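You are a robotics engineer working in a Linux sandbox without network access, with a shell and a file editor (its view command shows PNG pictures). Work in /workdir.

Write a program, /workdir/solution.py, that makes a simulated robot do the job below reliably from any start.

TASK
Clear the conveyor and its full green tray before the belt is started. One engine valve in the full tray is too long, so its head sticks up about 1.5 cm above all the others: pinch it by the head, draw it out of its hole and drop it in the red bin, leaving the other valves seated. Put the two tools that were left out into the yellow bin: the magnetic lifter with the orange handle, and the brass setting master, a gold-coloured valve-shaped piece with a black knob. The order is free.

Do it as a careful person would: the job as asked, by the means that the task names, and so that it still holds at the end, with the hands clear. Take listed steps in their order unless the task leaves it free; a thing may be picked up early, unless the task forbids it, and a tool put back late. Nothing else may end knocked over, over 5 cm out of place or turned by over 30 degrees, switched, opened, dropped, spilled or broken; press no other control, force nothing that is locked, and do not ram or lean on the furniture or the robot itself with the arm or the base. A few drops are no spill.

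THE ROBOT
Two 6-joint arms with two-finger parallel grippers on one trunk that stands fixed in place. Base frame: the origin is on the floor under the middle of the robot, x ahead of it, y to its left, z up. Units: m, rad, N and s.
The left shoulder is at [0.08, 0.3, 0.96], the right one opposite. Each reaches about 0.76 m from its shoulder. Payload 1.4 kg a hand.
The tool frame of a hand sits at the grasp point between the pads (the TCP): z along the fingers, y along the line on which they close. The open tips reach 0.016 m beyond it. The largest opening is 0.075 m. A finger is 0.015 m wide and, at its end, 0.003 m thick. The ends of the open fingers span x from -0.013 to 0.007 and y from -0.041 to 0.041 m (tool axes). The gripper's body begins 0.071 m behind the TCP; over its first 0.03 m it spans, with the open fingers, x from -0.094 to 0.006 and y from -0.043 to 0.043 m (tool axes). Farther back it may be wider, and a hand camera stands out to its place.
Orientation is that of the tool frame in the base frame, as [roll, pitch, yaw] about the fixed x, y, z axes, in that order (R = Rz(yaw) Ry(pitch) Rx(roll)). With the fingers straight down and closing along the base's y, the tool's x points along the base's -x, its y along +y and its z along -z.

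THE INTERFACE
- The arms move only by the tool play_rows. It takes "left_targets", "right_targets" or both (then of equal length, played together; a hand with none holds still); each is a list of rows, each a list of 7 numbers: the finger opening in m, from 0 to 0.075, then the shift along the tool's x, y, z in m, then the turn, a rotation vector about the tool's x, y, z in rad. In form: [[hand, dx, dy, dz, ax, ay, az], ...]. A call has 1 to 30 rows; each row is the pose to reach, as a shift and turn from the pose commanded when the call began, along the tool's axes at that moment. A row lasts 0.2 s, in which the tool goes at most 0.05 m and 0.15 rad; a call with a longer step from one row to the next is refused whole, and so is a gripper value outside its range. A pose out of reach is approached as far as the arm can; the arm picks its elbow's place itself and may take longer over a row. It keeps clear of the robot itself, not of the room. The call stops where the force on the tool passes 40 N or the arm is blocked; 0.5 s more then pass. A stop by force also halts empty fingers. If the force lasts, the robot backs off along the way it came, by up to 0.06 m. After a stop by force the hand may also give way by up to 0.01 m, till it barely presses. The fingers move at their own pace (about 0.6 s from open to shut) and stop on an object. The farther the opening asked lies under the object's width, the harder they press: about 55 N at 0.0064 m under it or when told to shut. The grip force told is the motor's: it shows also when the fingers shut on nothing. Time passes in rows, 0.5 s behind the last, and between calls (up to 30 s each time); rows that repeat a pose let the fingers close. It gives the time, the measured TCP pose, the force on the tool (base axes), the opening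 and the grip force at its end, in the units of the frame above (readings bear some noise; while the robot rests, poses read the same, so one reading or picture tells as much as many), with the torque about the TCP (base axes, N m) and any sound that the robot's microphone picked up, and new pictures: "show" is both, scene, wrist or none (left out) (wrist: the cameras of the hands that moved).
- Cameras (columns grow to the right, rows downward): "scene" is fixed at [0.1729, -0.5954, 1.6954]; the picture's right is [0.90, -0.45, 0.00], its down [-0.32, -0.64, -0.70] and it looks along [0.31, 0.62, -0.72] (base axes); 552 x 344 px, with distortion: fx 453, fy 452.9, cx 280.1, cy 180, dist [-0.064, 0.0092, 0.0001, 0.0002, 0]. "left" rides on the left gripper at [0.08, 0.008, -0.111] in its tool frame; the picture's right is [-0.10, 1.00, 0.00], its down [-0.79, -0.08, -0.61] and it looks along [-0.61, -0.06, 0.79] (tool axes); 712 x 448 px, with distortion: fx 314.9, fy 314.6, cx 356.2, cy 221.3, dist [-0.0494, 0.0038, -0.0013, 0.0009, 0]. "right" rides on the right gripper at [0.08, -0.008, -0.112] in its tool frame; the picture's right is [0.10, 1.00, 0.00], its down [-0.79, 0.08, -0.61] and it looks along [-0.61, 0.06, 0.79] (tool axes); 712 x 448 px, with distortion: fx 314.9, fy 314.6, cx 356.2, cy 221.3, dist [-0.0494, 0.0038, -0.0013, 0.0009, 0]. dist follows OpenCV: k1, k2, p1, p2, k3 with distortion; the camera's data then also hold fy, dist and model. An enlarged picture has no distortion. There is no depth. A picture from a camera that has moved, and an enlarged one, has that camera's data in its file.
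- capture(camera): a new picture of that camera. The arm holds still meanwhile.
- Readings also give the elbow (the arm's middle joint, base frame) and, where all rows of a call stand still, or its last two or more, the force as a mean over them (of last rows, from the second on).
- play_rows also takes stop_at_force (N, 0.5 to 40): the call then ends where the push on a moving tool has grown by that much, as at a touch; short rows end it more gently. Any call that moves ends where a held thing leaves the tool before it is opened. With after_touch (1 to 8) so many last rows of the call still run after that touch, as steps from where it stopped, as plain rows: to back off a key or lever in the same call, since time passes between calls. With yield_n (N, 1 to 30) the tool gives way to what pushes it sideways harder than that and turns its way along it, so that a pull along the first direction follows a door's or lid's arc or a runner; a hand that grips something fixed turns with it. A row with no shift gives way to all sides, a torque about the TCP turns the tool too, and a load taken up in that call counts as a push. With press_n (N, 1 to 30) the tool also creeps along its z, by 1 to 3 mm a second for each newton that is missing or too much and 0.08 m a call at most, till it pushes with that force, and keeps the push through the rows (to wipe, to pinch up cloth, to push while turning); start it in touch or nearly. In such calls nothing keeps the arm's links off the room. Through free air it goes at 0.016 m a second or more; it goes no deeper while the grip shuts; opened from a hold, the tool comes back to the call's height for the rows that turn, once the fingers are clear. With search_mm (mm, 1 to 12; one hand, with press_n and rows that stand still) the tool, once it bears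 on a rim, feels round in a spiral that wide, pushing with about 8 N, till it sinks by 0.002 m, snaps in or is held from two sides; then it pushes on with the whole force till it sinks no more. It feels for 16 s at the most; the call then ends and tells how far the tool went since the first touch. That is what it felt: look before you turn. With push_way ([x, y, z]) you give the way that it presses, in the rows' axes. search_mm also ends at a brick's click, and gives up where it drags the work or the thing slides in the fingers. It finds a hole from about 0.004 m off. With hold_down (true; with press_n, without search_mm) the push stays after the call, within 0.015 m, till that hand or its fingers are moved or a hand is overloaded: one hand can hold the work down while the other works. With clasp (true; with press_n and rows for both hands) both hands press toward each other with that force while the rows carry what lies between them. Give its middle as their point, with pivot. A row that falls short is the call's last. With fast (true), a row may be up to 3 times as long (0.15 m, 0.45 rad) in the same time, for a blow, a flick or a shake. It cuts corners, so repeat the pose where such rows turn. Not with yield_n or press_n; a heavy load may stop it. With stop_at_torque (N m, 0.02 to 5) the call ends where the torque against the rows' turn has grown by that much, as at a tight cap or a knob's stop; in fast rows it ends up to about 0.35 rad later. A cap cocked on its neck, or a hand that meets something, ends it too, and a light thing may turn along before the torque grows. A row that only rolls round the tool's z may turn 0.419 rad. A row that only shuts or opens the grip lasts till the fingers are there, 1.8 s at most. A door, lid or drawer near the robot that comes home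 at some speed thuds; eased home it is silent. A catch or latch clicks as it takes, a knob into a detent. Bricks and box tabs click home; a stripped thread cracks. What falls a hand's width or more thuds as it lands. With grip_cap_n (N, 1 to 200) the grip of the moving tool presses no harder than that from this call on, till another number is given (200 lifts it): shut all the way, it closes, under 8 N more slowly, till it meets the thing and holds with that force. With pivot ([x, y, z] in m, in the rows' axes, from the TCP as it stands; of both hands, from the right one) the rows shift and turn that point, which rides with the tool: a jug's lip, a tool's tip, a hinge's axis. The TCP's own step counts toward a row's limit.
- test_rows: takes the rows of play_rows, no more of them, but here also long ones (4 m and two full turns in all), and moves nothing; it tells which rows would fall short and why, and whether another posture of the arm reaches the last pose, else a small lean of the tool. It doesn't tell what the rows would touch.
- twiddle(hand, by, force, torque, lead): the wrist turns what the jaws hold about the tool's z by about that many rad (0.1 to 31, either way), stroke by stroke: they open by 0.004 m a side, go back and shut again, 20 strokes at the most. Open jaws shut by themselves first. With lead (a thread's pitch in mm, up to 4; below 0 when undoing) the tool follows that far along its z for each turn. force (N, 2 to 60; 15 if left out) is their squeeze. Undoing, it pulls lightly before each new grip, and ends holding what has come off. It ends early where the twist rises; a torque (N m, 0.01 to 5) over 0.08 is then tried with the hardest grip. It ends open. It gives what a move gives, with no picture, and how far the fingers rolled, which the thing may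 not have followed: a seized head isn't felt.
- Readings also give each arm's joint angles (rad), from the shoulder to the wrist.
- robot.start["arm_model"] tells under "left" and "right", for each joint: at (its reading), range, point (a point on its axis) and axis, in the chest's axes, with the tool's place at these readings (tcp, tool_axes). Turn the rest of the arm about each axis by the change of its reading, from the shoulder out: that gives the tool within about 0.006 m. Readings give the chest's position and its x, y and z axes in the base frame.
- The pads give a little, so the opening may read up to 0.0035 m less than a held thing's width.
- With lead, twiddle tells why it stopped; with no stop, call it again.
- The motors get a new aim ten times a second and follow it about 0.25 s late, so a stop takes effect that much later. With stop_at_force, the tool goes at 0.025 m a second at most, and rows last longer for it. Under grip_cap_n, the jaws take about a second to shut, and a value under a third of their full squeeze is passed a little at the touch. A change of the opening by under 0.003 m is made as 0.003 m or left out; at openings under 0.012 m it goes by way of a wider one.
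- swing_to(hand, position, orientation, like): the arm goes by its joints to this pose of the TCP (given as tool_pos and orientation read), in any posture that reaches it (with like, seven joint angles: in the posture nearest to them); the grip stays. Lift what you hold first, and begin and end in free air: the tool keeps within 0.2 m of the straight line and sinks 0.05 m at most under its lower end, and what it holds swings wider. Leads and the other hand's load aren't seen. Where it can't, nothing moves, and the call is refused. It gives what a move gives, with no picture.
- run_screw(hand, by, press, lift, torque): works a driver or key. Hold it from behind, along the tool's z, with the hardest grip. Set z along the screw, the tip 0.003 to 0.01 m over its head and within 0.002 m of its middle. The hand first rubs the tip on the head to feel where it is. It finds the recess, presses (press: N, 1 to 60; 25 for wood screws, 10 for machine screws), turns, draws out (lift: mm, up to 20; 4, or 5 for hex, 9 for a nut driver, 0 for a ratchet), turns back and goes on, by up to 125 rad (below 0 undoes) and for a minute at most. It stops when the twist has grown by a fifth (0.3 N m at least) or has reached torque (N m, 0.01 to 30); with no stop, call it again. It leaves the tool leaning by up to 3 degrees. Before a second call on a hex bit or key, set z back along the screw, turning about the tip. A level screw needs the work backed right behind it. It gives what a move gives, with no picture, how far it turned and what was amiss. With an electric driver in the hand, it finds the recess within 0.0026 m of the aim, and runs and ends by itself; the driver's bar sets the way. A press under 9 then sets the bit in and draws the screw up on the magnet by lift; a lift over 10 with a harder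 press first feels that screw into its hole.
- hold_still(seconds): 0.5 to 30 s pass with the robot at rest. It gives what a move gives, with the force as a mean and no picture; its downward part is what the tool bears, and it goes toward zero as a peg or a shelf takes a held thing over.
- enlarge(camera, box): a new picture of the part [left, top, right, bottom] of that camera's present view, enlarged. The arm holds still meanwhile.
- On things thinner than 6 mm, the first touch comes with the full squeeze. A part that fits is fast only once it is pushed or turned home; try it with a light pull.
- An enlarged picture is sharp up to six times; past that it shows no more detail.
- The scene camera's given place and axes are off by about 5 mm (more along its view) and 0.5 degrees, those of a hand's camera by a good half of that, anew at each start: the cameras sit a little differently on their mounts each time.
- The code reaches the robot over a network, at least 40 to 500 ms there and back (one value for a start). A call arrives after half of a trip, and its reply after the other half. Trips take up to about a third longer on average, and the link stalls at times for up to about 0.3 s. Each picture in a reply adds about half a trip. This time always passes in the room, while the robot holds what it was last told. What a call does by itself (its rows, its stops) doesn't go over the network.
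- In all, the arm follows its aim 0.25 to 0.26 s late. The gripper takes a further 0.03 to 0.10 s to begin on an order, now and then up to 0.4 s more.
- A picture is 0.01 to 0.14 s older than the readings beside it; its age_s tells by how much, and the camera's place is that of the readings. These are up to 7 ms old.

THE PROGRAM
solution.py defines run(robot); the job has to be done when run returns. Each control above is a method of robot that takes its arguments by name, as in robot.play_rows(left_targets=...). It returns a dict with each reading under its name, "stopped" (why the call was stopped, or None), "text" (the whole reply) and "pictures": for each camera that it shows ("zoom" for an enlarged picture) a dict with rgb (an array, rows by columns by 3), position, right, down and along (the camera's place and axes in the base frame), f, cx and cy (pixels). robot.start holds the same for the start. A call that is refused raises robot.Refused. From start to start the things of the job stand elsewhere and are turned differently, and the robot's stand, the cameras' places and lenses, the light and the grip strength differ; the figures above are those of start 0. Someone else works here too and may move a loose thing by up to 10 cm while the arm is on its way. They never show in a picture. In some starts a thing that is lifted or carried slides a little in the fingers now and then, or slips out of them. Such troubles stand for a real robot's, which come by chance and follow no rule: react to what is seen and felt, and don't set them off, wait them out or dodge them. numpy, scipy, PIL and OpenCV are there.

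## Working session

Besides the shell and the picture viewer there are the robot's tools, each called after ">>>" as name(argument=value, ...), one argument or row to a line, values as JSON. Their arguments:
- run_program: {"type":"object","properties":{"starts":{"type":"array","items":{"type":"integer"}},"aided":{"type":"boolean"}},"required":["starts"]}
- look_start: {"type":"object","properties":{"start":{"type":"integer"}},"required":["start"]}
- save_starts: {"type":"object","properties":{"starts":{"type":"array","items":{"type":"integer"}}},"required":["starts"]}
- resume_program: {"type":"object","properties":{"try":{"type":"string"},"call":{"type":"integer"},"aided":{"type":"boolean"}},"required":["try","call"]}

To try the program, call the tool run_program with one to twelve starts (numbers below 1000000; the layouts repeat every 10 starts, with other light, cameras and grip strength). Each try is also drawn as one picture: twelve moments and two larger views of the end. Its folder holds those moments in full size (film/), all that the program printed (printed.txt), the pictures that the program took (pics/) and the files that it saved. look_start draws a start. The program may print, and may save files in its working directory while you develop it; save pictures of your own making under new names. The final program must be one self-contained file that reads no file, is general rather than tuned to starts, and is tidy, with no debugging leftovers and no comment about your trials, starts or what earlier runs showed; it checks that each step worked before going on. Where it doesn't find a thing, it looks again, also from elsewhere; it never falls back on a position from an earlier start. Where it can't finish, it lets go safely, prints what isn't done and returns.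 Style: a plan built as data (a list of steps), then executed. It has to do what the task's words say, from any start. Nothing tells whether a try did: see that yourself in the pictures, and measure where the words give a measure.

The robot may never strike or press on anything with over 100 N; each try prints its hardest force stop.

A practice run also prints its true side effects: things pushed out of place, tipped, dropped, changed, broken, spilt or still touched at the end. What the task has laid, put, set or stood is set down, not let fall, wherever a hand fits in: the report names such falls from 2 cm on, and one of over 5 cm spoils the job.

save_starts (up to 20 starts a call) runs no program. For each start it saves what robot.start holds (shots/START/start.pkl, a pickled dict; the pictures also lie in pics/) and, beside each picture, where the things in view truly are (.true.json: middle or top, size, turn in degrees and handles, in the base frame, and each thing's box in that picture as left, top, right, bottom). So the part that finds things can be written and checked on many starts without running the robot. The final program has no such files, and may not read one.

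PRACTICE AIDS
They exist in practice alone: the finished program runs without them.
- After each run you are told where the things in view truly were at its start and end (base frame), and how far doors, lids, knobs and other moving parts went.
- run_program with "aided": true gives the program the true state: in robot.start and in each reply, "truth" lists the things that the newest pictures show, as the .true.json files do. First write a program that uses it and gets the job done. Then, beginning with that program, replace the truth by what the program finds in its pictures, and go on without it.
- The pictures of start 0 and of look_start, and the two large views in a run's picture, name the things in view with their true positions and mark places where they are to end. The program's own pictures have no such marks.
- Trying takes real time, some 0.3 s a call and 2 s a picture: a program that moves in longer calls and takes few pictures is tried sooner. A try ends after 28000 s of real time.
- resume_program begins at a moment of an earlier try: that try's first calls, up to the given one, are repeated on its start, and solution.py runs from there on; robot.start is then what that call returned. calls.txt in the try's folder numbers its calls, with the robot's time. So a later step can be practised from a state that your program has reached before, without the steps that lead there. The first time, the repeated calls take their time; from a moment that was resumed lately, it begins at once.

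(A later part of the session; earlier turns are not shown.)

```bash
cd /workdir; cat src/a_head.py src/b_vision.py
```

```text
"""Clear the conveyor: the two tools go into the yellow bin, the long valve into the red bin.

The joint readings are off by several degrees, so each hand first calibrates itself: its camera
against its own fingers, and its joints against the lattice of valve heads in the tray. Things are
found by fitting their shapes to pictures, poses are chosen by a small collision-checked search,
and every step is checked by sight or by the grip before the next one begins.
"""
import copy
from collections import namedtuple
from dataclasses import dataclass
from functools import cached_property

import cv2
import numpy as np
from scipy import ndimage
from scipy.optimize import least_squares
from scipy.spatial import cKDTree
from scipy.spatial.transform import Rotation

# ---------------------------------------------------------------- shapes (m)

BELT_Z = 0.805                        # top of the conveyor's bed
HEADS_Z = 0.929                       # rims of the seated valves' heads
HEAD_RADIUS = 0.014
LEAST_RISE, MOST_RISE = 0.006, 0.016  # how far a long valve may stand out
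HEAD_SPACING = 0.03312                # to the nearest heads, along the tray's diagonals
HEADS_SPAN = np.array([0.350, 0.4465])   # between the outermost heads, across and along the belt
TRAY_HALF = np.array([0.197, 0.247])
BIN_RIM = np.array([0.079, 0.0515])   # half length and half width
BIN_BASE = np.array([0.074, 0.0465])
BIN_FLOOR_Z, BIN_RIM_Z = BELT_Z + 0.004, BELT_Z + 0.059
# Strips along the conveyor: distance from its middle line, half width, top.
STRIPS = [(-0.140, 0.020, 0.820), (0.140, 0.020, 0.820),      # chains
          (-0.220, 0.012, 0.870), (0.220, 0.012, 0.870),      # guide rails
          (0.440, 0.200, 1.020)]                              # controls and fixtures behind it

# Edges of a finger that its camera sees: tool x, distance behind the pad's face, tool z.
FINGER_EDGES = np.array([[[7.0, 1.7, 13.2], [7.5, 6.4, -14.5]], [[7.5, 6.4, -14.5], [9.1, 18.9, -46.4]],
                         [[-6.5, 0.0, 15.7], [-18.0, 0.0, 2.5]], [[-18.0, 0.0, 2.5], [-38.3, 1.0, -23.2]]]) / 1000
# Its front and back outline from the tip up: tool x, thickness, tool z.
FINGER_OUTLINE = np.array([[[5, 2.5, 16], [7, 6.5, -14], [8, 19, -46], [8, 27, -68]],
                           [[-6.5, 2.5, 16], [-38, 9, -23], [-64, 18, -48], [-90, 22, -68]]]) / 1000
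WIDE_OPEN = 0.075
HEAD_OPENING = 0.044                  # fits round one head and between its neighbours
HEAD_PINCH = np.array([-0.001, 0.0, 0.0105])  # where the lowest such head lies between the pads (tool axes)
LET_GO = 0.010                        # how far the fingers open to let go
DRAW = 0.105                          # brings the long valve's tip out of its hole
UP = np.array([0.0, 0.0, 1.0])


RED, ORANGE, YELLOW, BRASS, BLACK, STEEL, GREY = range(7)      # colour classes
Part = namedtuple("Part", "start end radius colour taper", defaults=[0.0])


@dataclass(frozen=True, eq=False)
class Rod:
    """A long round thing, made of parts that are given from its tip on."""
    name: str
    parts: tuple
    mark: Part                        # the stretch whose colour tells it from other things
    grip_span: tuple                  # where along it the fingers may close
    grip_width: float
    rest_height: float                # of its middle, and its slope, when it lies on a flat
    rest_slope: float
    easy_fall: float                  # how far its higher end may well sink when it is let go

    @property
    def length(self):
        return self.parts[-1].end

    @property
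    def shank(self):
        return max(self.parts, key=lambda part: part.end - part.start)

    @cached_property
    def outline(self):
        """Points of the outline. Columns: the part, the place from the middle, the offset across, and at a
        part's end the way out along the axis and how far its round face and its taper reach that way."""
        rows = []
        for k, (start, end, radius, _, taper) in enumerate(self.parts):
            rows += [(k, place, side * radius, 0, 0, 0)
                     for place in np.arange(start + taper + 0.001, end, 0.003) for side in (-1, 1)]
            for way, place, slant in ((-1, start + taper, taper), (1, end, 0)):
                covered = self.parts[k + way].radius if 0 <= k + way < len(self.parts) else -1
                rows += [(k, place, share * radius, way, radius * np.sqrt(1 - share ** 2), slant * (1 - abs(share)))
                         for share in (-0.8, -0.6, -0.4, 0, 0.4, 0.6, 0.8) if abs(share) * radius > covered + 0.001]
        return (np.array(rows) - [0, self.length / 2, 0, 0, 0, 0]).T

    def balls(self, middle, axis):
        """Centres and radii of balls that fill the thing, from its tip on."""
        rows = sorted((place, part.radius) for part in self.parts
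                      for place in np.arange(part.end, part.start + part.taper, -0.007))
        places, radii = np.array(rows).T
        places = np.clip(places, 0.4 * radii, self.length - 0.4 * radii) - self.length / 2
        return middle + places[:, None] * axis, radii


LIFTER = Rod("magnetic lifter",
             (Part(0, .010, .008, STEEL), Part(.010, .037, .0033, STEEL), Part(.037, .122, .0095, ORANGE, .004)),
             Part(.045, .115, .005, ORANGE), (.055, .075), .018, .009, 0.0, .008)
MASTER = Rod("brass setting master",
             (Part(0, .092, .0028, BRASS), Part(.092, .103, .014, BRASS, .009), Part(.103, .122, .006, BLACK)),
             Part(.108, .119, .003, BLACK), (.055, .080), .0056, .0095, 0.108, .008)
VALVE = Rod("long valve", (Part(0, .099, .0028, STEEL), Part(.099, .110, .014, STEEL, .009)),
            Part(.040, .100, .0015, GREY), (.055, .085), .0056, .0085, 0.102, .025)
TOOLS = LIFTER, MASTER
BIN_COLOURS = {"red": RED, "yellow": YELLOW}


class Setback(Exception):
    """A step did not work out; it may be tried again."""


# ---------------------------------------------------------------- geometry

def unit(v):
    return v / np.maximum(np.linalg.norm(v, axis=-1, keepdims=True), 1e-9)


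def dot(a, b):
    return (a * b).sum(-1)


def ramp(x, zero, one):
    return np.clip((x - zero) / (one - zero), 0, 1)


def turn(axis, angle):
    vectors = np.asarray(axis, float) * np.asarray(angle, float)[..., None]
    return Rotation.from_rotvec(vectors.reshape(-1, 3)).as_matrix().reshape(vectors.shape + (3,))


def apply(R, v):
    return (R @ np.asarray(v, float)[..., None])[..., 0]


def inverse(R):
    return np.swapaxes(R, -1, -2)


def rotation_vector(R):
    return Rotation.from_matrix(R).as_rotvec()


def angle_about(axis, a, b):
    return np.arctan2(dot(axis, np.cross(a, b)), dot(a, b) - dot(a, axis) * dot(b, axis))


def direction(yaw, slope=0.0):
    yaw, slope = np.broadcast_arrays(yaw, slope)
    return np.stack([np.cos(yaw) * np.cos(slope), np.sin(yaw) * np.cos(slope), np.sin(slope)], -1)


def rod_pose(middle, axis):
    x, y, z = axis.T
    return np.concatenate([middle, np.array([np.arctan2(y, x), np.arcsin(np.clip(z, -1, 1))]).T], -1)


def frame(x, towards_z):
    """Axes with the given x, whose z is as near as it can be to towards_z."""
    y = unit(np.cross(towards_z, x))
    return np.stack([np.broadcast_to(x, y.shape), y, np.cross(x, y)], -1)


def leaning(heading, lean, spin=0.0):
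    """Tool axes: fingers down, then leant towards the heading and spun about their own line."""
    return turn(UP, heading) @ turn([0, 1, 0], np.pi - np.asarray(lean)) @ turn(UP, spin)


def to_local(points, origin, yaw):
    return (points[..., :2] - origin[:2]) @ turn(UP, yaw)[:2, :2]


def combinations(*values):
    return np.stack(np.meshgrid(*values, indexing="ij"), -1).reshape(-1, len(values))


def flat_grid(low, high, z, step):
    xs, ys = np.arange(low[0], high[0], step), np.arange(low[1], high[1], step)
    return combinations(xs, ys, [z]).reshape(len(xs), len(ys), 3)


def search(cost, seeds, spread, rounds=8, batch=300):
    """Minimise cost over rows of parameters, by shrinking random steps from the best rows so far."""
    random = np.random.default_rng(0)
    rows = np.array(seeds, float, ndmin=2)
    costs = np.concatenate([cost(part) for part in np.array_split(rows, 1 + len(rows) // 1000)])
    for k in range(rounds):
        best = np.argsort(costs)[:max(4, 24 - 4 * k)]
        steps = random.normal(size=(batch, rows.shape[1])) * random.uniform(0.2, 1, (batch, 1))
        tried = rows[random.choice(best, batch)] + steps * spread * 0.75 ** k
        rows, costs = np.vstack([rows[best], tried]), np.concatenate([costs[best], cost(tried)])
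    return rows[costs.argmin()], costs.min()


def finger_points(opening):
    """Points along both fingers' edges, in tool axes."""
    edges = np.concatenate([np.linspace(a, b, 5, endpoint=False)
                            for line in FINGER_OUTLINE for a, b in zip(line, line[1:])] + [FINGER_OUTLINE[:, -1]])
    finger = np.vstack([edges * [1, 0, 1], edges]) + np.asarray(opening)[..., None, None] * [0, 0.5, 0]
    return finger, finger * [1, -1, 1]


def hand_balls():
    """Centres (tool axes) and radii of balls that fill the gripper's body, the wrist and the camera."""
    groups = [(combinations(np.linspace(-0.086, 0.0, 7), [-0.038, 0.038], [-0.080]), 0.009),
              (combinations([-0.086, 0.0], np.linspace(-0.025, 0.025, 5), [-0.080]), 0.009),
              (np.array([[-0.044, 0, -0.115]]), 0.040), (np.array([[-0.044, 0, -0.175]]), 0.060),
              (np.array([[0.080, 0, -0.115], [0.045, 0, -0.130]]), 0.022)]
    return np.vstack([g for g, _ in groups]), np.concatenate([np.full(len(g), r) for g, r in groups])

# ---------------------------------------------------------------- pictures

class View:
    """A picture with its camera. Pixels that show the hand itself are blind."""

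    def __init__(self, picture):
        self.rgb = np.asarray(picture["rgb"], np.float32)
        self.size = np.array(self.rgb.shape[1::-1])
        self.position = np.array(picture["position"], float)
        axes = np.column_stack([picture["right"], picture["down"], picture["along"]])
        self.axes = Rotation.from_matrix(axes).as_matrix()
        self.focal = np.array([picture["f"], picture.get("fy", picture["f"])])
        self.centre = np.array([picture["cx"], picture["cy"]])
        self.dist = np.array(picture.get("dist", np.zeros(5)), float)
        self.blind = np.zeros(self.rgb.shape[:2], np.uint8)

    def placed(self, position, axes):
        view = copy.copy(self)
        view.position, view.axes = position, axes
        return view

    def silhouette(self, solids):
        """The pixels that show the solids, each a set of corners."""
        pixels = np.zeros_like(self.blind)
        for corners in solids:
            cv2.fillConvexPoly(pixels, cv2.convexHull(np.rint(self.project(corners)).astype(np.int32)), 1)
        return pixels

    def without(self, pixels, margin):
        """The view, blind also at those pixels and so many more round them."""
        view = copy.copy(self)
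        view.blind = self.blind | cv2.dilate(pixels, np.ones((2 * margin + 1,) * 2))
        for cached in ("smooth", "green", "tone", "classes"):
            vars(view).pop(cached, None)
        return view

    def distort(self, n):
        k1, k2, p1, p2, k3 = self.dist
        x, y = np.clip(n[..., 0], -2, 2), np.clip(n[..., 1], -2, 2)
        r2 = x * x + y * y
        k = 1 + r2 * (k1 + r2 * (k2 + r2 * k3))
        return np.stack([x * k + 2 * p1 * x * y + p2 * (r2 + 2 * x * x),
                         y * k + p1 * (r2 + 2 * y * y) + 2 * p2 * x * y], -1)

    def project(self, points):
        c = (points - self.position) @ self.axes
        return self.distort(c[..., :2] / np.maximum(c[..., 2:], 1e-3)) * self.focal + self.centre

    def on_plane(self, pixels, z):
        n = target = (pixels - self.centre) / self.focal
        for _ in range(8):
            n = n + target - self.distort(n)
        rays = np.concatenate([n, np.ones_like(n[..., :1])], -1) @ self.axes.T
        return self.position + rays * (z - self.position[2]) / np.minimum(rays[..., 2:], -1e-3)

    def sample(self, image, points):
        """The image's values at the points; NaN where they are not seen."""
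        pixels = self.project(points).reshape(-1, 2).astype(np.float32)
        rows = np.resize(pixels, (1 + len(pixels) // 1024, 1024, 2))
        values = cv2.remap(image, rows, None, cv2.INTER_LINEAR, borderValue=(np.nan,) * 4)
        return values.reshape((-1,) + image.shape[2:])[:len(pixels)].reshape(points.shape[:-1] + image.shape[2:])

    def sees(self, points, elevation=0.0):
        steep = unit(self.position - points)[..., 2] > np.sin(np.radians(elevation))
        return steep & np.isfinite(self.sample(self.green, points))

    @cached_property
    def smooth(self):
        return np.where(self.blind[..., None] > 0, np.float32("nan"), cv2.GaussianBlur(self.rgb, (0, 0), 0.8))

    @cached_property
    def green(self):
        r, g, b = np.moveaxis(self.smooth, -1, 0)
        return (g - (r + b) / 2) / (g + 12)

    @cached_property
    def tone(self):
        return np.sqrt(self.smooth + 4)

    @cached_property
    def classes(self):
        """How far each pixel belongs to each colour class. Brass mirrors what is near, so any warm hue will do."""
        r, g, b = np.moveaxis(self.smooth, -1, 0)
        strength, hue = (r - b) / (r + 10), (g - b) / np.maximum(r - b, 1)
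        vivid = ramp(strength, 0.36, 0.54)
        return np.stack([ramp(strength, 0.28, 0.42) * ramp(hue, 0.32, 0.22),
                         vivid * ramp(hue, 0.20, 0.28) * ramp(hue, 0.54, 0.46),
                         vivid * ramp(hue, 0.40, 0.50) * ramp(hue, 1.35, 1.10),
                         vivid * ramp(hue, 0.08, 0.20) * ramp(hue, 1.35, 1.10),
                         ramp(r / np.median(self.rgb[..., 0]), 0.85, 0.5) * ramp(strength, 0.55, 0.4),
                         ramp(self.green, 0.35, 0.22),
                         ramp(np.ptp(self.smooth, axis=-1) / (self.smooth.max(-1) + 10), 0.45, 0.33)], -1)


def camera_offset(shots):
    """How far a hand's camera sits off its stated place, from (view in tool axes, opening) pairs."""
    lines = []
    for view, opening in shots:
        tone = cv2.GaussianBlur(np.sqrt(view.rgb + 4), (0, 0), 1.0)
        gx, gy = cv2.Sobel(tone, -1, 1, 0) / 8, cv2.Sobel(tone, -1, 0, 1) / 8
        for side in (-1, 1):
            for a, b in FINGER_EDGES:
                points = (np.linspace(a, b, 12) + [0, opening / 2, 0]) * [1, side, 1]
                ends = view.project(points[[0, -1]])
                dx, dy = unit(ends[1] - ends[0]).tolist()
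                edge = np.linalg.norm(gx * dy - gy * dx, axis=2) - np.linalg.norm(gx * dx + gy * dy, axis=2)
                lines.append((view, points, np.maximum(edge, 0) / (np.abs(edge) + 0.5)))
    offset = np.zeros(3)
    for step, counts in ((0.001, (8, 8, 8)), (0.0003, (4, 4, 4))):
        steps = combinations(*(np.arange(-n, n + 1) for n in counts)) * [step, step, 2.5 * step]
        tried = offset + steps @ shots[0][0].axes.T
        fit = sum(np.nansum(view.sample(edge, points - tried[:, None]), 1) for view, points, edge in lines)
        offset = tried[fit.argmax()]
    return offset


# ---------------------------------------------------------------- the tray's lattice of heads

@dataclass
class Lattice:
    """Where the tray has holes, or would have if it went on: one of them, and the yaw of its short side."""
    origin: np.ndarray
    yaw: float

    @property
    def steps(self):
        return HEAD_SPACING * direction(self.yaw + np.pi / 4 + np.array([0, np.pi / 2]))

    def nearest(self, points):
        return self.origin + np.round((points - self.origin) @ self.steps.T / HEAD_SPACING ** 2) @ self.steps

    def in_view(self, view, elevation):
        middle = self.nearest(np.clip(view.on_plane(view.size / 2, HEADS_Z), self.origin - 0.2, self.origin + 0.2))
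        holes = middle + combinations(np.arange(-18, 19), np.arange(-18, 19)) @ self.steps
        return holes[view.sees(holes, elevation)]


def head_blobs(view):
    """Rough middles of the round, non-green patches of a head's size."""
    grid = flat_grid((0.2, -0.9), (0.95, 0.6), HEADS_Z, 0.001)
    seen = view.sees(grid, 20)
    green = np.nan_to_num(view.sample(view.green, grid))
    level = cv2.blur(cv2.dilate(cv2.blur(green, (3, 3)), np.ones((35, 35))), (15, 15))
    metal = (green < 0.5 * level) | (level < 0.12) | ~seen
    depth = cv2.GaussianBlur(cv2.distanceTransform(metal.astype(np.uint8), cv2.DIST_L2, 5), (0, 0), 2)
    peaks = (depth == cv2.dilate(depth, np.ones((21, 21)))) & (depth > 7) & (depth < 17)
    return grid[peaks & (cv2.erode(seen.astype(np.uint8), np.ones((15, 15))) > 0)]


def largest_lattice(points):
    """The largest set of points that is a square lattice seen in perspective, and their places in it."""
    best = np.zeros(0, int), np.zeros((0, 2))
    flat, tried = points[:, :2].copy(), np.zeros(len(points), bool)
    for seed in range(len(points) if len(points) > 8 else 0):
        distances, around = cKDTree(flat).query(flat[seed], 5)
        arms = flat[around[1:]] - flat[seed]
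        order = np.argsort(np.arctan2(arms[:, 1], arms[:, 0]))
        lopsided = np.abs(arms[order[:2]] + arms[order[2:]]).max() > 0.008
        if tried[seed] or lopsided or distances[1] < 0.022 or distances[4] > 0.045:
            continue
        members, places = np.r_[seed, around[1:][order]], np.array([[0., 0], [1, 0], [0, 1], [-1, 0], [0, -1]])
        for _ in range(12):
            if len(members) > 8:
                mapping = cv2.findHomography(flat[members], places)[0]
            else:
                affine = np.linalg.lstsq(np.c_[flat[members], np.ones(len(members))], places, rcond=None)[0]
                mapping = np.vstack([affine.T, [0, 0, 1]])
            if mapping is None:
                break
            mapped = cv2.perspectiveTransform(flat[None], mapping)[0]
            whole = np.round(mapped)
            fits = (np.linalg.norm(mapped - whole, axis=1) < 0.16) & (cKDTree(places).query(whole)[0] < 2.1)
            if fits.sum() <= len(members):
                break
            members, places = np.flatnonzero(fits), whole[fits]
        tried[members] = True
        if len(members) > len(best[0]):
            best = members, places
    return best


def head_middles(view, holes, reach=0.004):
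    """Fit a circle to the outline of the head over each hole: the middles, and which were found."""
    outward = direction(np.linspace(0, 2 * np.pi, 36, endpoint=False))
    radii = HEAD_RADIUS + np.arange(-reach, reach, 0.0004)
    profiles = view.sample(view.green, holes[:, None, None] + outward[:, None] * radii[:, None])
    middles, found = holes.copy(), np.zeros(len(holes), bool)
    for k, profile in enumerate(profiles):
        seen = np.isfinite(profile).all(1)
        if seen.sum() < 24:
            continue
        tray, metal = np.percentile(profile[seen].max(1), 60), np.median(profile[seen, 0])
        first = (profile > (tray + metal) / 2).argmax(1)
        spokes = np.flatnonzero(seen & (first > 0))
        if tray - metal < 0.08 or len(spokes) < 18:
            continue
        before, after = profile[spokes, first[spokes] - 1], profile[spokes, first[spokes]]
        edge = radii[first[spokes] - 1] + 0.0004 * ((tray + metal) / 2 - before) / (after - before)
        terms, weights = np.c_[outward[spokes, :2], np.ones(len(spokes))], np.ones(len(spokes))
        for _ in range(5):
            circle = np.linalg.lstsq(terms * weights[:, None], edge * weights, rcond=None)[0]
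            misfit = edge - terms @ circle
            weights = 1 / np.hypot(1, misfit / 0.0005)
        found[k] = (np.abs(misfit) < 0.001).sum() >= 17 and abs(circle[2] - HEAD_RADIUS) < 0.002
        middles[k, :2] += circle[:2]
    return middles, found


def align(view, holes, pixels):
    """The view, placed so that the pixels look at the holes."""
    def moved(x):
        return view.placed(view.position + x[:3], Rotation.from_rotvec(x[3:]).as_matrix() @ view.axes)

    def misfit(x):
        return np.r_[(moved(x).on_plane(pixels, HEADS_Z) - holes)[:, :2].ravel() / 0.0005, x[:3] / 0.02, x[3:] / 0.1]

    return moved(least_squares(misfit, np.zeros(6), loss="soft_l1", x_scale=[0.01] * 3 + [0.05] * 3).x)


def lock_on_heads(view, lattice):
    """Place a nearly right view by the seated heads: the view and those heads, or None."""
    view = max((view.placed(view.position + rise * UP, view.axes) for rise in (0, -0.004, 0.004, -0.008, 0.008)),
               key=lambda guess: head_middles(guess, lattice.in_view(guess, 17))[1].sum())
    for reach in (0.005, 0.003):
        holes = lattice.in_view(view, 17)
        middles, found = head_middles(view, holes, reach)
        if found.sum() < 7:
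            return None
        view = align(view, holes[found], view.project(middles[found]))
    return view, holes[found]


def discover_lattice(view):
    """Find the lattice with nothing known of it: the view, placed to suit, and the lattice, or None."""
    blobs = head_blobs(view)
    members, places = largest_lattice(blobs)
    if len(members) < 10:
        return None
    heads, places = blobs[members], places - np.round(places.mean(0))
    diagonal = np.angle(np.vdot((places - places.mean(0)) @ [1, 1j], (heads - heads.mean(0)) @ [1, 1j, 0]))
    holes = places @ Lattice(None, diagonal - np.pi / 4).steps
    origin = (heads - holes).mean(0)
    return align(view, origin + holes, view.project(heads)), Lattice(origin, diagonal % (np.pi / 2) - np.pi / 4)


def standing_out(view, holes):
    """Per hole: 1 if its head is seen to stand out, -1 if it is seen seated, else 0."""
    sight = unit(holes - view.position)
    away = unit(sight * [1, 1, 0])
    verdicts = np.zeros(len(holes))
    for guess in np.linspace(MOST_RISE, 0, 6):
        middles, found = head_middles(view, holes + guess * UP)
        rise = guess - dot(middles - holes, away) * sight[:, 2] / dot(sight, away)
        found &= (np.abs(np.cross(away, middles - holes)[:, 2]) < 0.002) & (rise < MOST_RISE + 0.002)
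        verdicts[found] = np.sign(rise[found] - 0.6 * LEAST_RISE)
    return verdicts * (view.sees(holes, 30) & ~view.sees(holes, 62))


# ---------------------------------------------------------------- bins and rods

def outline_evidence(view, points, outward, colours, far_side=None):
    """How well each point shows as the sharp edge of a patch of its colour; NaN where it is not seen.

    With points beyond the patch's far side, a mere blend of what lies on its two sides does not count.
    """
    inside, outside = (view.sample(view.classes, points + k * outward)[:, np.arange(len(colours)), colours]
                       for k in (-1, 1))
    inner, outer, farther = view.sample(view.tone, np.stack([points + k * outward for k in (-1, 1, 2.5)]))
    texture = np.nan_to_num(np.linalg.norm(farther - outer, axis=-1))
    if far_side is not None:
        span = np.nan_to_num(view.sample(view.tone, far_side) - outer)
        outer = outer + span * ramp(dot(inner - outer, span), 0, dot(span, span) + 1e-6)[..., None]
    step = np.maximum(np.linalg.norm(inner - outer, axis=-1) - texture, 0)
    return inside * (0.5 * (1 - outside) + (0.5 + 0.5 * outside) * step / (step + 0.7))


def agreement(evidence, piece):
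    """How well an outline shows as a whole, from 0 to 1: each piece has to. Four pieces make a part."""
    pieces = np.unique(piece).astype(int)
    members = pieces[:, None] == piece
    weights = members.sum(1) ** 0.7
    weights /= np.sqrt(np.bincount(pieces // 4, weights))[pieces // 4]
    means = np.nan_to_num(evidence, nan=0.2) @ members.T / members.sum(1)
    return np.exp(np.average(np.log(means + 0.05), 1, weights)) - 0.05


def bin_evidence(view, colour, poses, margin):
    """Per pose (x, y, yaw, how much higher it stands to this camera): how well the bin's rim shows."""
    places = np.vstack([combinations([-1, 1], np.linspace(-0.75, 0.75, 8), [0]),
                        combinations([-1, 1], np.linspace(-0.85, 0.85, 10), [0])[:, [1, 0, 2]]])
    axes = inverse(turn(UP, poses[:, 2]))
    rim = (poses[:, [0, 1, 3]] + BIN_RIM_Z * UP)[:, None] + places * [*BIN_RIM, 0] @ axes
    found = outline_evidence(view, rim, margin * np.trunc(places) @ axes, np.full(len(places), colour))
    return agreement(found, np.repeat(range(4), [8, 8, 10, 10]))


def fit_bin(view, colour, corners, known=None):
    """The bin's best pose within the corners, rather near the known one, and how well it shows there."""
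    grid = flat_grid(corners.min(0), corners.max(0), BIN_RIM_Z - 0.015, 0.008)
    cover = cv2.blur(np.nan_to_num(view.sample(view.classes, grid)[..., colour]), (6, 6))
    places = grid.reshape(-1, 3)[np.argsort(-cover.ravel())[:300]]
    seeds = [[x, y, yaw, 0] for x, y, _ in places for yaw in np.radians(np.arange(0, 180, 12))]

    def cost(poses):
        moved = 0 if known is None else np.linalg.norm((poses - known) * [1, 1, 0.07, 0], axis=1)
        return (0.15 * ramp(moved, 0.01, 0.05) + 0.05 * (poses[:, 3] / 0.01) ** 2
                - 0.3 * bin_evidence(view, colour, poses, 0.006) - 0.7 * bin_evidence(view, colour, poses, 0.002))

    pose, _ = min((search(cost, rows, [0.012, 0.012, 0.12, 0.008], rounds=12, batch=200)
                   for rows in (seeds, known) if rows is not None), key=lambda option: option[1])
    return pose, bin_evidence(view, colour, pose[None], 0.002)[0]


def rod_evidence(view, rod, poses):
    """Per pose (x, y, z, yaw, slope): how well the rod's parts show, each by its sides and ends."""
    part, place, offset, way, face, taper = rod.outline
    axis = direction(poses[:, 3], poses[:, 4])[:, None]
    centres = poses[:, None, :3] + place[:, None] * axis
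    sight = unit(centres - view.position)
    across = unit(np.cross(axis, sight))
    onward = way[:, None] * np.cross(sight, across)
    reach = np.maximum(face * np.abs(dot(axis, sight)), taper * np.abs(dot(axis, onward)))
    points = centres + offset[:, None] * across + reach[..., None] * onward
    margin = np.maximum(0.0012, 1.6 * np.linalg.norm(poses[:, :3] - view.position, axis=1) / view.focal[0])
    outward = margin[:, None, None] * (1.3 * onward + (np.sign(offset) * (way == 0))[:, None] * across)
    far_side = None
    if rod.shank.colour == STEEL:     # with no colour of its own, the edge of a shadow would pass for it
        far_side = np.where(way[:, None], points + outward, 2 * centres - points - outward)
    found = outline_evidence(view, points, outward, [rod.parts[int(k)].colour for k in part], far_side)
    return agreement(found, 4 * part + np.where(way, 2 + (way > 0), offset > 0)) * ramp(margin, 0.0034, 0.0026)


def mark_evidence(view, rod, poses):
    """Per pose: how much of the rod's mark shows. From near its own line, a rod tells nothing."""
    start, end, radius, colour, _ = rod.mark
    axis, sight = direction(poses[:, 3], poses[:, 4]), unit(poses[:, :3] - view.position)
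    centres = poses[:, :3] + (np.linspace(start, end, 8) - rod.length / 2)[:, None, None] * axis
    points = centres + np.array([-radius, 0, radius])[:, None, None, None] * unit(np.cross(axis, sight))
    shown = np.nan_to_num(view.sample(view.classes, points)[..., colour]).max(0).mean(0)
    return shown * ramp(np.abs(dot(axis, sight)), 0.9, 0.65)


def rod_seeds(view, rod, corners, height, slopes):
    """Poses of the rod with its middle at the height, wherever the picture has lines of its colour."""
    grid = flat_grid(corners.min(0), corners.max(0), height, 0.001)
    tone = view.sample(view.tone, grid)
    gx, gy = np.nan_to_num(np.gradient(tone, axis=(0, 1)))
    twice = ((gx + 1j * gy) ** 2).sum(-1)
    twice = ndimage.gaussian_filter(twice / (np.abs(twice) + 0.1), 2 + 500 * rod.grip_width / 2)[::3, ::3]
    grid = grid[::3, ::3]
    weight = (np.abs(twice) * np.nan_to_num(view.sample(view.classes, grid)[..., rod.shank.colour])).ravel()
    best = np.argsort(-weight)[:np.clip((weight > 0.04).sum(), 1, 2500)]
    places, level = grid.reshape(-1, 3)[best], direction(np.angle(twice).ravel()[best] / 2 + np.pi / 2)
    rising = unit(np.cross(level, np.cross(view.position - places, level)))    # keeps the line's look
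    seeds = []
    for way, slope in combinations([-1, 1], slopes):
        share = np.clip(np.sin(slope) / rising[:, 2:], -1, 1)
        seeds.append(rod_pose(places, way * np.sqrt(1 - share ** 2) * level + share * rising))
    return np.vstack(seeds)


def fit_rod(view, rod, seeds, spread, doubt):
    """The rod's best pose near the seeds, and how well it shows there, less the doubt about that pose."""
    pose, cost = search(lambda poses: doubt(poses) - rod_evidence(view, rod, poses), seeds, spread, rounds=10)
    return pose, -cost


def change(poses, pose):
    """How much the rod's poses differ from one, in centimetres or the like turn."""
    return np.linalg.norm((poses - pose)[:, [0, 1, 3]] / [0.01, 0.01, 0.15], axis=1)
```

```bash
cd /workdir; cat src/c_arm.py src/d_cell.py
```

```text
# ---------------------------------------------------------------- the robot

class Arm:
    """Kinematics of one arm, for whole batches of poses."""

    def __init__(self, start, side):
        model, chest = start["arm_model"][side], np.array(start["chest axes"])
        self.used = np.linalg.norm(model["axis"], axis=1) > 0.5
        self.rest, self.limits, points, axes = (np.array(model[key])[self.used]
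                                                for key in ("at", "range", "point", "axis"))
        self.points, self.axes = points @ chest + start["chest position"], unit(axes @ chest)
        self.tcp = model["tcp"] @ chest + start["chest position"]
        self.tool = Rotation.from_matrix((model["tool_axes"] @ chest).T).as_matrix()
        self.wrist = self.points[5] + dot(self.points[4] - self.points[5], self.axes[5]) * self.axes[5]
        self.upper_arm, self.forearm = self.points[2] - self.points[1], self.points[3] - self.points[2]
        self.bend = angle_about(self.axes[1], self.upper_arm, self.forearm)
        self.limits += np.outer([0.07, 0.07, 0.07, 0.19, 0.19, 0.12], [1, -1])   # the wrist's readings err most
        self.limits[2, 0] = self.rest[2] - self.bend + 0.45      # the elbow never goes quite straight

    def forward(self, joints, count=6):
        """The TCP and tool axes; with a smaller count, a point on the joint that follows so many."""
        R, t = np.eye(3), np.zeros(3)
        for k in range(count):
            step = turn(self.axes[k], joints[..., k] - self.rest[k])
            R, t = R @ step, t + apply(R, self.points[k] - apply(step, self.points[k]))
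        return t + apply(R, self.tcp if count == 6 else self.points[count]), R @ self.tool

    def solve(self, p, R, least_elbow=-np.inf):
        """Joints for a pose, elbow up. Out of reach, the elbow's angle falls below its limit or stops at the least."""
        swivel, pitch, _, _, tilt, roll = self.axes
        turned = R @ self.tool.T
        wrist = p + apply(turned, self.wrist - self.tcp) - self.points[0]
        first = angle_about(swivel, self.wrist - self.points[0], wrist)
        back = turn(swivel, -first)
        turned, wrist = back @ turned, apply(back, wrist) + self.points[0]
        pointing, square = apply(turned, roll), angle_about(tilt, pitch, roll)
        fifth = np.sign(square) * np.arccos(np.clip(dot(pointing, pitch), -1, 1)) - square
        pitched = angle_about(pitch, apply(turn(tilt, fifth), roll), pointing)
        sixth = angle_about(roll, tilt, apply(inverse(turn(pitch, pitched) @ turn(tilt, fifth)) @ turned, tilt))
        span = wrist - apply(turn(pitch, pitched), self.wrist - self.points[3]) - self.points[1]
        a, b = np.linalg.norm([self.upper_arm, self.forearm], axis=1)
        cosine = (dot(span, span) - a * a - b * b) / (2 * a * b)
        third = np.arccos(np.clip(cosine, -1, 1)) - np.maximum(cosine - 1, 0) - self.bend
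        third = np.maximum(third, least_elbow - self.rest[2])
        second = angle_about(pitch, self.upper_arm + apply(turn(pitch, third), self.forearm), span)
        return self.rest + np.stack([first, second, third, pitched - second - third, fifth, sixth], -1)

    def strain(self, joints):
        """By how much the joints pass their working range."""
        return np.abs(joints - np.clip(joints, *self.limits.T)).sum(-1)

    def raised(self, joints, height):
        """Joints that lift the tool by about the height, as nearly straight up as the arm can."""
        p, R = self.forward(joints)
        low, high = np.minimum(self.limits[:, 0], joints), np.maximum(self.limits[:, 1], joints)
        return np.clip(self.solve(p + height * UP, R, low[..., 2]), low, high)


@dataclass
class Load:
    """A rod in the fingers: its middle and axis in tool axes, and the opening that holds it."""
    rod: Rod
    middle: np.ndarray
    axis: np.ndarray
    width: float


class Hand:
    """An arm with its gripper and camera. Its poses are true ones: the readings, corrected."""

    def __init__(self, robot, side):
        self.robot, self.side, self.reading = robot, side, robot.start
        self.arm = Arm(robot.start, side)
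        self.home = np.clip(self.joints, *self.arm.limits.T)
        self.asked, self.load = WIDE_OPEN, None
        self.offsets, self.shift, self.calibrated = np.zeros(6), np.zeros(3), False
        p, R = self.read("tool_pos"), Rotation.from_euler("xyz", self.read("orientation")).as_matrix()
        camera = View(robot.start["pictures"][side])
        self.camera = camera.placed((camera.position - p) @ R, R.T @ camera.axes)

    def read(self, name):
        return np.array(self.reading[f"{self.side}_{name}"])

    @property
    def joints(self):
        return self.read("joint angles")[self.arm.used]

    @property
    def opening(self):
        return float(self.read("opening"))

    def pose(self, joints=None, count=6):
        p, R = self.arm.forward((self.joints if joints is None else joints) + self.offsets, count)
        return p + self.shift, R

    def solve(self, p, R):
        return self.arm.solve(p - self.shift, R) - self.offsets

    def balls(self, joints, opening, load=None):
        """Centres and radii of balls that stand for the forearm, the hand and its load."""
        p, R = self.pose(joints)
        groups = [(finger, np.zeros(finger.shape[-2])) for finger in finger_points(opening)] + [hand_balls()]
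        if load:
            groups.append(load.rod.balls(load.middle, load.axis))
        groups = [(p[..., None, :] + points @ inverse(R), radii) for points, radii in groups]
        groups.append((np.linspace(self.pose(joints, 2)[0], self.pose(joints, 3)[0], 5, axis=-2), np.full(5, 0.04)))
        return np.concatenate([points for points, _ in groups], -2), np.concatenate([radii for _, radii in groups])

    def play(self, steps, **options):
        """Play shifts and turns; a stop or a lost load is a setback."""
        rows = [[self.asked, *map(float, step)] for step in steps]
        try:
            self.reading = self.robot.play_rows(**{f"{self.side}_targets": rows}, **options)
        except self.robot.Refused as refusal:
            raise Setback(f"the {self.side} arm refused a move: {refusal}")
        if self.load and self.opening < max(0.001, self.load.width - 0.012):
            name, self.load = self.load.rod.name, None
            raise Setback(f"the {name} slipped out of the fingers")
        if self.reading["stopped"]:
            raise Setback(self.reading["stopped"])

    def follow(self, path, step=0.03):
        """Go through rows of joints. Rows are taken from the measured pose, so any lag is made up."""
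        rows = []
        for a, b in zip([self.joints, *path], path):
            p, R = self.arm.forward(np.linspace(a, b, 11))
            shifts, turns = np.diff(p, axis=0), rotation_vector(inverse(R[:-1]) @ R[1:])
            effort = max(np.linalg.norm(shifts, axis=1).max() / step, np.linalg.norm(turns, axis=1).max() / 0.1)
            rows += list(np.linspace(a, b, 2 + int(10 * effort))[1:])
        for part in np.array_split(rows, 1 + len(rows) // 26):
            (p0, R0), (p, R) = self.arm.forward(self.joints), self.arm.forward(part)
            self.play(np.c_[(p - p0) @ R0, rotation_vector(R0.T @ R)])
            if np.linalg.norm(self.arm.forward(self.joints)[0] - p[-1]) > 0.04:
                raise Setback(f"the {self.side} arm fell short of its aim")

    def distance(self, first, second):
        """How far the fingers move between two sets of joints."""
        (p, R), (q, Q) = self.pose(first), self.pose(second)
        return max(np.linalg.norm(p - q), 0.1 * np.linalg.norm(rotation_vector(R.T @ Q)))

    def settle(self, goal, within=0.002):
        """Go to near joints, then nudge on against their friction till the tool is there."""
        self.follow([goal], step=0.01)
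        pushed = np.zeros(6)
        for _ in range(5):
            if self.distance(self.joints, goal) < within:
                return
            nudge = 0.7 * (goal - self.joints)
            if np.linalg.norm(self.pose(goal + pushed + nudge)[0] - self.pose(goal)[0]) > 0.016:
                self.follow([self.joints - pushed])       # it bears on something: take the push back
                break
            pushed += nudge
            self.follow([self.joints + nudge])
        if np.linalg.norm(self.pose(goal)[0] - self.pose()[0]) > within + 0.011:
            raise Setback(f"something is in the {self.side} hand's way")

    def grip(self, opening):
        self.asked = float(np.clip(opening, 0, WIDE_OPEN))
        self.play(np.zeros((3, 6)))

    def mounted(self, view, joints=None):
        """The view, placed where the camera is at those joints."""
        p, R = self.pose(joints)
        return view.placed(p + R @ self.camera.position, R @ self.camera.axes)

    def look(self):
        self.play(np.zeros((1, 6)), show="wrist")
        view = View(self.reading["pictures"][self.side]).placed(self.camera.position, self.camera.axes)
        body = combinations([-0.094, 0.006], np.linspace(-0.05, 0.05, 5), [-0.068, -0.1])
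        return self.mounted(view.without(view.silhouette([*finger_points(self.opening), body]), 5))

    def check_load(self, view):
        """Fit the load between the fingers anew, since it may have slid."""
        load, flat = self.load, turn([1, 0, 0], -np.pi / 2)       # lays the plane between the pads level
        held = rod_pose(flat @ load.middle, flat @ load.axis)
        pinch = flat @ (load.middle + dot(HEAD_PINCH - load.middle, load.axis) * load.axis) * [1, 1, 0]

        def doubt(poses):
            astray = np.cross(pinch - poses[:, :3], direction(poses[:, 3], poses[:, 4])) / 0.004
            return 0.02 * dot(astray, astray) + 0.02 * (poses[:, 4] / 0.1) ** 2 + 0.025 * change(poses, held)

        view = view.placed(flat @ self.camera.position, flat @ self.camera.axes)
        pose, fit = fit_rod(view, load.rod, held, (0.012, 0.012, 0.003, 0.25, 0.05), doubt)
        if fit > 0.38:
            load.middle, load.axis = pose[:3] @ flat, direction(*pose[3:]) @ flat

    def release(self, opening):
        self.load = None
        self.grip(opening)

    def home_error(self):
        return self.pose(self.home)[0] - self.arm.forward(self.home)[0]

    def fit_offsets(self, sightings, tray):
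        """Fit the joints' offsets to (joints, view, lattice as that view has it) sightings; gives the misfit."""
        def misfit(x, count):
            self.offsets, self.shift = x[:6], x[6:]
            errors = [x[:6] / np.radians([0.5, 0.6, 0.6, 4, 4, 4]),
                      self.home_error() / [0.03, 0.03, 0.008]]
            for joints, view, lattice in sightings[:count]:
                expected, spin = self.mounted(view, joints), turn(UP, tray.yaw - lattice.yaw)
                hole = expected.position + spin @ (lattice.origin - view.position)
                errors += [(hole - tray.nearest(hole)) / 0.0015,
                           rotation_vector(spin @ view.axes @ expected.axes.T) / 0.005]
            return np.concatenate(errors)

        x = np.zeros(9)
        for count in range(1, len(sightings) + 1):
            x = least_squares(misfit, x, args=[count], x_scale=0.01).x
        return np.sqrt(np.mean(misfit(x, len(sightings))[9:] ** 2))


# ---------------------------------------------------------------- the conveyor, and poses that keep clear of it

def box_distance(points, box, half, top, hollow=False):
    """Distance to an upright block that stands at (x, y, yaw); if hollow, to the walls of such a bin."""
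    beyond, above = np.abs(to_local(points, box, box[2])) - half, points[..., 2] - top
    side = np.linalg.norm(np.maximum(beyond, 0), axis=-1) + np.minimum(beyond.max(-1), 0)
    if hollow:
        side = np.abs(side - 0.1 * np.minimum(above, 0))
    return np.hypot(np.maximum(side, 0), np.maximum(above, 0)) + np.minimum(np.maximum(side, above), 0)


def bin_corners(pose):
    """Eight points round the bin's rim, then eight round its base."""
    signs = np.round(direction(np.arange(8) * np.pi / 4))
    corners = np.vstack([signs * [*BIN_RIM, 0] + BIN_RIM_Z * UP, signs * [*BIN_BASE, 0] + BELT_Z * UP])
    return apply(turn(UP, pose[2]), corners) + pose[[0, 1, 3]]


def rod_corners(rod, pose):
    widest = max(part.radius for part in rod.parts)
    box = combinations([-1, 1], [-1, 1], [-0.7, 0.7]) * [rod.length / 2, widest, widest]
    return pose[:3] + box @ frame(direction(*pose[3:]), UP).T


def apart(rod, first, second):
    """How far apart the rod's ends are in two poses."""
    swing = rod.length / 2 * (direction(*first[3:]) - direction(*second[3:]))
    return max(np.linalg.norm(first[:3] - second[:3] + side * swing) for side in (-1, 1))


class Cell:
    """What is known of the conveyor. All cameras are brought to agree on where the tray is."""

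    def __init__(self, lattice, corner):
        self.lattice = lattice
        self.corner = corner          # the tray's outermost hole, by the robot and the bins
        self.bins = {}                # colour: (x, y, yaw, how much higher it stood to the last camera)
        self.lying = {}               # rod: (x, y, z, yaw, slope)

    @property
    def tray(self):
        return np.r_[self.point(*HEADS_SPAN / [2, -2])[:2], self.lattice.yaw]

    def point(self, across, along, z=HEADS_Z):
        """A place given from the corner."""
        return np.r_[(self.corner + turn(UP, self.lattice.yaw) @ [across, along, 0])[:2], z]

    @property
    def belt(self):
        """The corners of the conveyor's free stretch, between its rails."""
        return np.array([self.point(across, along, BELT_Z) for across in (-0.01, 0.36) for along in (0.02, 0.72)])

    @property
    def holes(self):
        holes = self.corner + combinations(*[np.arange(-20, 21)] * 2) @ self.lattice.steps
        return holes[self.has_hole(holes)]

    def holder(self, rod):
        """The colour of the bin that the rod lies in, if any."""
        if rod in self.lying and self.lying[rod][2] < BIN_RIM_Z - 0.01:
            centres, _ = rod.balls(self.lying[rod][:3], direction(*self.lying[rod][3:]))
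            return next((colour for colour, pose in self.bins.items()
                         if box_distance(centres, pose, BIN_RIM, np.inf).max() < 0.008), None)

    def resting_places(self, view, rod):
        """Where the rod may rest: the view of that place alone, its corners, its height, and whether flat."""
        others = [rod_corners(other, pose) for other, pose in self.lying.items() if other is not rod]
        view = view.without(view.silhouette(others), 1)
        bins = [bin_corners(pose) for pose in self.bins.values()]
        yield view.without(view.silhouette(bins), 6), self.belt, BELT_Z, True
        for corners, pose in zip(bins, self.bins.values()):
            yield view.without(1 - view.silhouette([corners[:8]]), 6), corners[8:], BIN_FLOOR_Z + pose[3], True
        rims = [corners[[k - 1, k]] for corners in bins for k in range(1, 8)] + [corners[[7, 0]] for corners in bins]
        yield view.without(view.silhouette(rims), 3), self.belt, BELT_Z, False

    def unrest(self, rod, poses, support):
        """Per pose: how deep the rod would be in other things, or how far one of its halves from resting on any."""
        centres, radii = rod.balls(poses[:, None, :3], direction(poses[:, 3], poses[:, 4])[:, None])
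        gaps = np.minimum(self.clearance(centres, support, ignore=self.lying), centres[..., 2] - support) - radii
        return np.abs([half.min(1) for half in np.array_split(gaps, 2, axis=1)]).max(0)

    def sightings(self, view, rod, likely):
        """For each resting place: the rod's best pose there, and how well it shows."""
        for part, corners, support, flat in self.resting_places(view, rod):
            def doubt(poses):
                elsewhere = 1 if likely is None else np.linalg.norm(poses[:, :2] - likely[:2], axis=1) > 0.06
                return (0.08 * elsewhere + 0.05 * (not flat) + 0.3 * ramp(mark_evidence(part, rod, poses), 0.6, 0.1)
                        + 0.3 * ramp(self.unrest(rod, poses, support), 0.003, 0.012))

            if flat:
                seeds = rod_seeds(part, rod, corners, support + rod.rest_height, [rod.rest_slope])
            else:
                stances = [(support + 0.006 + rod.length / 2 * np.sin(s), [-s, s]) for s in (0.15, 0.35, 0.55, 0.75)]
                seeds = np.vstack([rod_seeds(part, rod, corners, *stance)
                                   for stance in stances + [(BIN_RIM_Z + 0.006, [0])]])
                seeds = seeds[np.argsort(self.unrest(rod, seeds, support))[:6000]]
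            yield fit_rod(part, rod, seeds, (0.004, 0.004, 0.003 * (not flat), 0.08, 0.06 * (not flat)), doubt)

    def has_hole(self, points):
        return (np.abs(to_local(points, self.tray, self.tray[2])) < HEADS_SPAN / 2 + 0.01).all(-1)

    def miscount(self, views, likely=0.0):
        """The shift by whole holes, rather near the likely one, that makes the views' heads fill the tray best."""
        shifts, votes = combinations(np.arange(-3, 4), np.arange(-3, 4)) @ self.lattice.steps, 0
        for view in views:
            holes = self.lattice.in_view(view, 20)
            filled = head_middles(view, holes)[1] - 1.0 * (view.sample(view.green, holes) > 0.25) - 0.1
            votes = votes + self.has_hole(holes + shifts[:, None]) @ filled
        return shifts[(votes - dot(shifts - likely, shifts - likely) / 0.02 ** 2).argmax()]

    def clearance(self, points, support=0.0, ignore=()):
        """Distance to the nearest thing that rises above the support."""
        yaw = self.lattice.yaw
        blocks = [(np.r_[self.point(HEADS_SPAN[0] / 2 + place, 0)[:2], yaw], (half, 2.0), top)
                  for place, half, top in STRIPS]
        trays = self.point(HEADS_SPAN[0] / 2, TRAY_HALF[1] - HEADS_SPAN[1] / 2 - 1)
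        blocks.append((np.r_[trays[:2], yaw], (TRAY_HALF[0], 1.0), HEADS_Z + 0.002))
        blocks += [(pose[[0, 1, 3]], (rod.length / 2, 0.009), pose[2] + 0.010)
                   for rod, pose in self.lying.items() if rod not in ignore]
        distances = [box_distance(points, *block) for block in blocks if block[2] > support + 0.003]
        distances += [box_distance(points, pose, BIN_RIM, BIN_RIM_Z + pose[3], hollow=True)
                      for pose in self.bins.values()]
        return np.min(distances + ([] if support else [points[..., 2] - BELT_Z]), 0)

    def gap(self, hand, joints, opening, load=None, **options):
        points, radii = hand.balls(joints, opening, load)
        return (self.clearance(points, **options) - radii).min(-1)

    def trouble(self, hand, joints, opening, margin, heights=(0.0,), load=None, **options):
        """A cost for poses that are out of reach, or too near things there or on the way up from there."""
        gaps = [self.gap(hand, hand.arm.raised(joints, height), opening, load, **options) for height in heights]
        spare = np.min(gaps, 0) - margin
        return 100 * hand.arm.strain(joints) + 1000 * np.maximum(-spare, 0) + 3 * ramp(spare, 0.02, 0) ** 2


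WAY_UP = (0.0, 0.015, 0.035, 0.06)
POSTURES = combinations(np.radians(np.arange(-90, 91, 30)), np.radians([5, 20, 35, 50, 65]),
                        np.radians(np.arange(-150, 151, 30)))      # heading, lean, spin


def plan_route(cell, hand, goal):
    """Joints to pass through: up as far as is needed, across, and down to the goal."""
    def route(heights):
        return [hand.arm.raised(hand.joints, heights[0]), hand.arm.raised(goal, heights[1]), goal]

    opening, best = max(hand.opening, hand.asked), (-1, None)
    for heights in sorted(combinations(*[[0, 0.04, 0.08, 0.13, 0.2]] * 2), key=sum):
        corners = route(heights)
        gap = cell.gap(hand, np.linspace(*corners[:2], 30), opening, hand.load).min()
        if gap > (0.02 if hand.calibrated else 0.05):
            return corners
        best = max(best, (gap, corners), key=lambda option: option[0])
    if best[0] < 0.01:
        raise Setback(f"the {hand.side} arm has no clear way")
    return best[1]


def plan_look(cell, hand, target, distance, roll=None):
    """Joints from which the hand's camera sees the target from above, and clear of the fingers."""
    ray = hand.camera.axes @ unit(np.array([0, -0.4, 1]))

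    def joints_for(rows):
        R = leaning(*rows[:, :3].T)
        return hand.solve(target - apply(R, hand.camera.position + rows[:, 3:] * ray), R)

    def cost(rows):
        joints = joints_for(rows)
        twist = 0.1 * (joints[:, 5] - hand.joints[5]) ** 2 if roll is None else 20 * (joints[:, 5] - roll) ** 2
        return (cell.trouble(hand, joints, WIDE_OPEN, 0.025 if hand.calibrated else 0.06) + twist
                + 6 * (1 + apply(leaning(*rows[:, :3].T), ray)[:, 2]) + ((rows[:, 3] - distance) / 0.06) ** 2)

    row, worth = search(cost, np.c_[POSTURES, np.full(len(POSTURES), distance)], [0.3, 0.2, 0.3, 0.04], batch=120)
    if worth > 15:
        raise Setback(f"the {hand.side} hand cannot get a view")
    return joints_for(row[None])[0]


def grasp_pose(rod, pose, rows):
    """The tool's pose for rows of (place along the rod, depth, pitch, roll, side, opening)."""
    axis = direction(pose[3], pose[4])
    along = np.sign(rows[..., 4:5]) * axis
    R = turn(axis, rows[..., 3]) @ frame(along, -UP) @ turn([0, 1, 0], rows[..., 2])
    pinch = pose[:3] + (rows[..., :1] - rod.length / 2) * axis
    return pinch + 0.001 * R[..., 0] - rows[..., 1:2] * R[..., 2], R


def plan_grasp(cell, hand, rod, side):
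    """How to take a lying rod (see grasp_pose) with the camera on the given side, and the cost of that."""
    pose = cell.lying[rod]
    centres, sizes = rod.balls(pose[:3], direction(*pose[3:]))
    support = (centres[:, 2] - sizes).min()
    low = [rod.grip_span[0], 0.002, -0.7, -1.0, side, rod.grip_width + 0.012]
    high = [rod.grip_span[1], 0.0125, 0.7, 1.0, side, rod.grip_width + 0.030]

    def cost(rows):
        rows = np.clip(rows, low, high)
        joints = hand.solve(*grasp_pose(rod, pose, rows))
        points, radii = hand.balls(joints, rows[:, 5])
        sunk = np.maximum(support + 0.001 - (points[..., 2] - radii).min(1), 0)
        unusual = (rows - [np.mean(rod.grip_span), 0.003, 0, 0, side, high[5]]) / [0.015, 0.004, 0.3, 0.5, 1, 0.012]
        return (cell.trouble(hand, joints, rows[:, 5], 0.007, WAY_UP, support=support, ignore=[rod])
                + 2000 * sunk + dot(unusual, unusual))

    seeds = combinations(rod.grip_span, [0.009], np.linspace(-0.6, 0.6, 5), np.linspace(-0.9, 0.9, 9), [side],
                         [low[5], high[5]])
    row, worth = search(cost, seeds, [0.008, 0.002, 0.2, 0.2, 0, 0.008], batch=100)
    return np.clip(row, low, high), worth


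def release_pose(load, place, rows):
    """The tool's pose for rows of the load's (yaw, slope, roll, place along and across, height) at a place."""
    R = frame(direction(place[2] + rows[..., 0], rows[..., 1]), UP) @ turn([1, 0, 0], rows[..., 2])
    R = R @ frame(load.axis, np.array([0, 1, 0])).T
    centres, radii = load.rod.balls(load.middle, load.axis)
    lowest = ((centres @ inverse(R))[..., 2] - radii).min(-1)
    flat = apply(turn(UP, place[2])[:2, :2], rows[..., 3:5]) + place[:2] - apply(R, load.middle)[..., :2]
    height = BIN_FLOOR_Z + place[3] + 0.4 * load.rod.easy_fall + np.abs(rows[..., 5]) - lowest
    return np.concatenate([flat, height[..., None]], -1), R


def plan_release(cell, hand, load, place, roll, like=None):
    """How to lay the load down at a bin's place (see release_pose), and the cost of that."""
    opening, floor = load.width + LET_GO, BIN_FLOOR_Z + place[3]
    ends = load.rod.balls(load.middle, load.axis)[0][[0, -1]]
    spread = np.array([0.2, 0.15, 0.2, 0.012, 0.015, 0.006])

    def cost(rows):
        p, R = release_pose(load, place, rows)
        joints, carried = hand.solve(p, R), p[:, None] + ends @ inverse(R)
        points, sizes = hand.balls(joints, opening)
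        sunk = np.maximum(floor + 0.005 - (points[..., 2] - sizes).min(1), 0)
        lower, higher = np.take_along_axis(carried, np.argsort(carried[..., 2:], 1), 1).swapaxes(0, 1)
        landed = np.stack([lower, lower + (load.rod.length - 0.004) * unit((higher - lower) * [1, 1, 0])])
        outside = np.maximum(box_distance(landed, place, BIN_BASE - 0.011, 2.0), 0).max(0)
        detour = 0.3 * (joints[:, 5] - roll) ** 2 + (0 if like is None else (((rows - like) / spread) ** 2).sum(1))
        return (cell.trouble(hand, joints, opening, 0.007, WAY_UP, load, support=BELT_Z) + 1000 * (sunk + outside)
                + ((higher[:, 2] - floor - 0.012) / load.rod.easy_fall) ** 2 + detour)

    seeds = combinations(np.add.outer([0, np.pi], [-0.6, -0.2, 0.2, 0.6]).ravel(), [-0.3, 0, 0.3, 0.6, 0.9],
                         np.arange(-np.pi, np.pi, 0.3), [0], [-0.01, 0.01], [0])
    seeds = seeds[release_pose(load, place, seeds)[1][:, 2, 2] < -0.5]
    return search(cost, seeds if like is None else np.vstack([seeds, like]), spread, rounds=12, batch=120)


def plan_draw(cell, hand, head):
    """The tool's pose that pinches the head, upright enough and in reach all the way up."""
    def tool_pose(rows):
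        R = leaning(*rows.T)
        return head - apply(R, HEAD_PINCH), R

    def cost(rows):
        p, R = tool_pose(rows)
        off_row = (rows[:, 0] - cell.tray[2] + np.pi / 4) % (np.pi / 2) - np.pi / 4
        return (cell.trouble(hand, hand.solve(p, R), HEAD_OPENING, 0.01, support=HEADS_Z)
                + 100 * hand.arm.strain(hand.solve(p + DRAW * UP, R))
                + (off_row / 0.2) ** 2 + ((rows[:, 1] - 0.45) / 0.3) ** 2)

    row, worth = search(cost, np.unique(POSTURES[:, :2], axis=0), [0.15, 0.15], batch=60)
    if worth > 10:
        raise Setback("the long valve is out of reach")
    p, R = tool_pose(row[None])
    return p[0], R[0]
```

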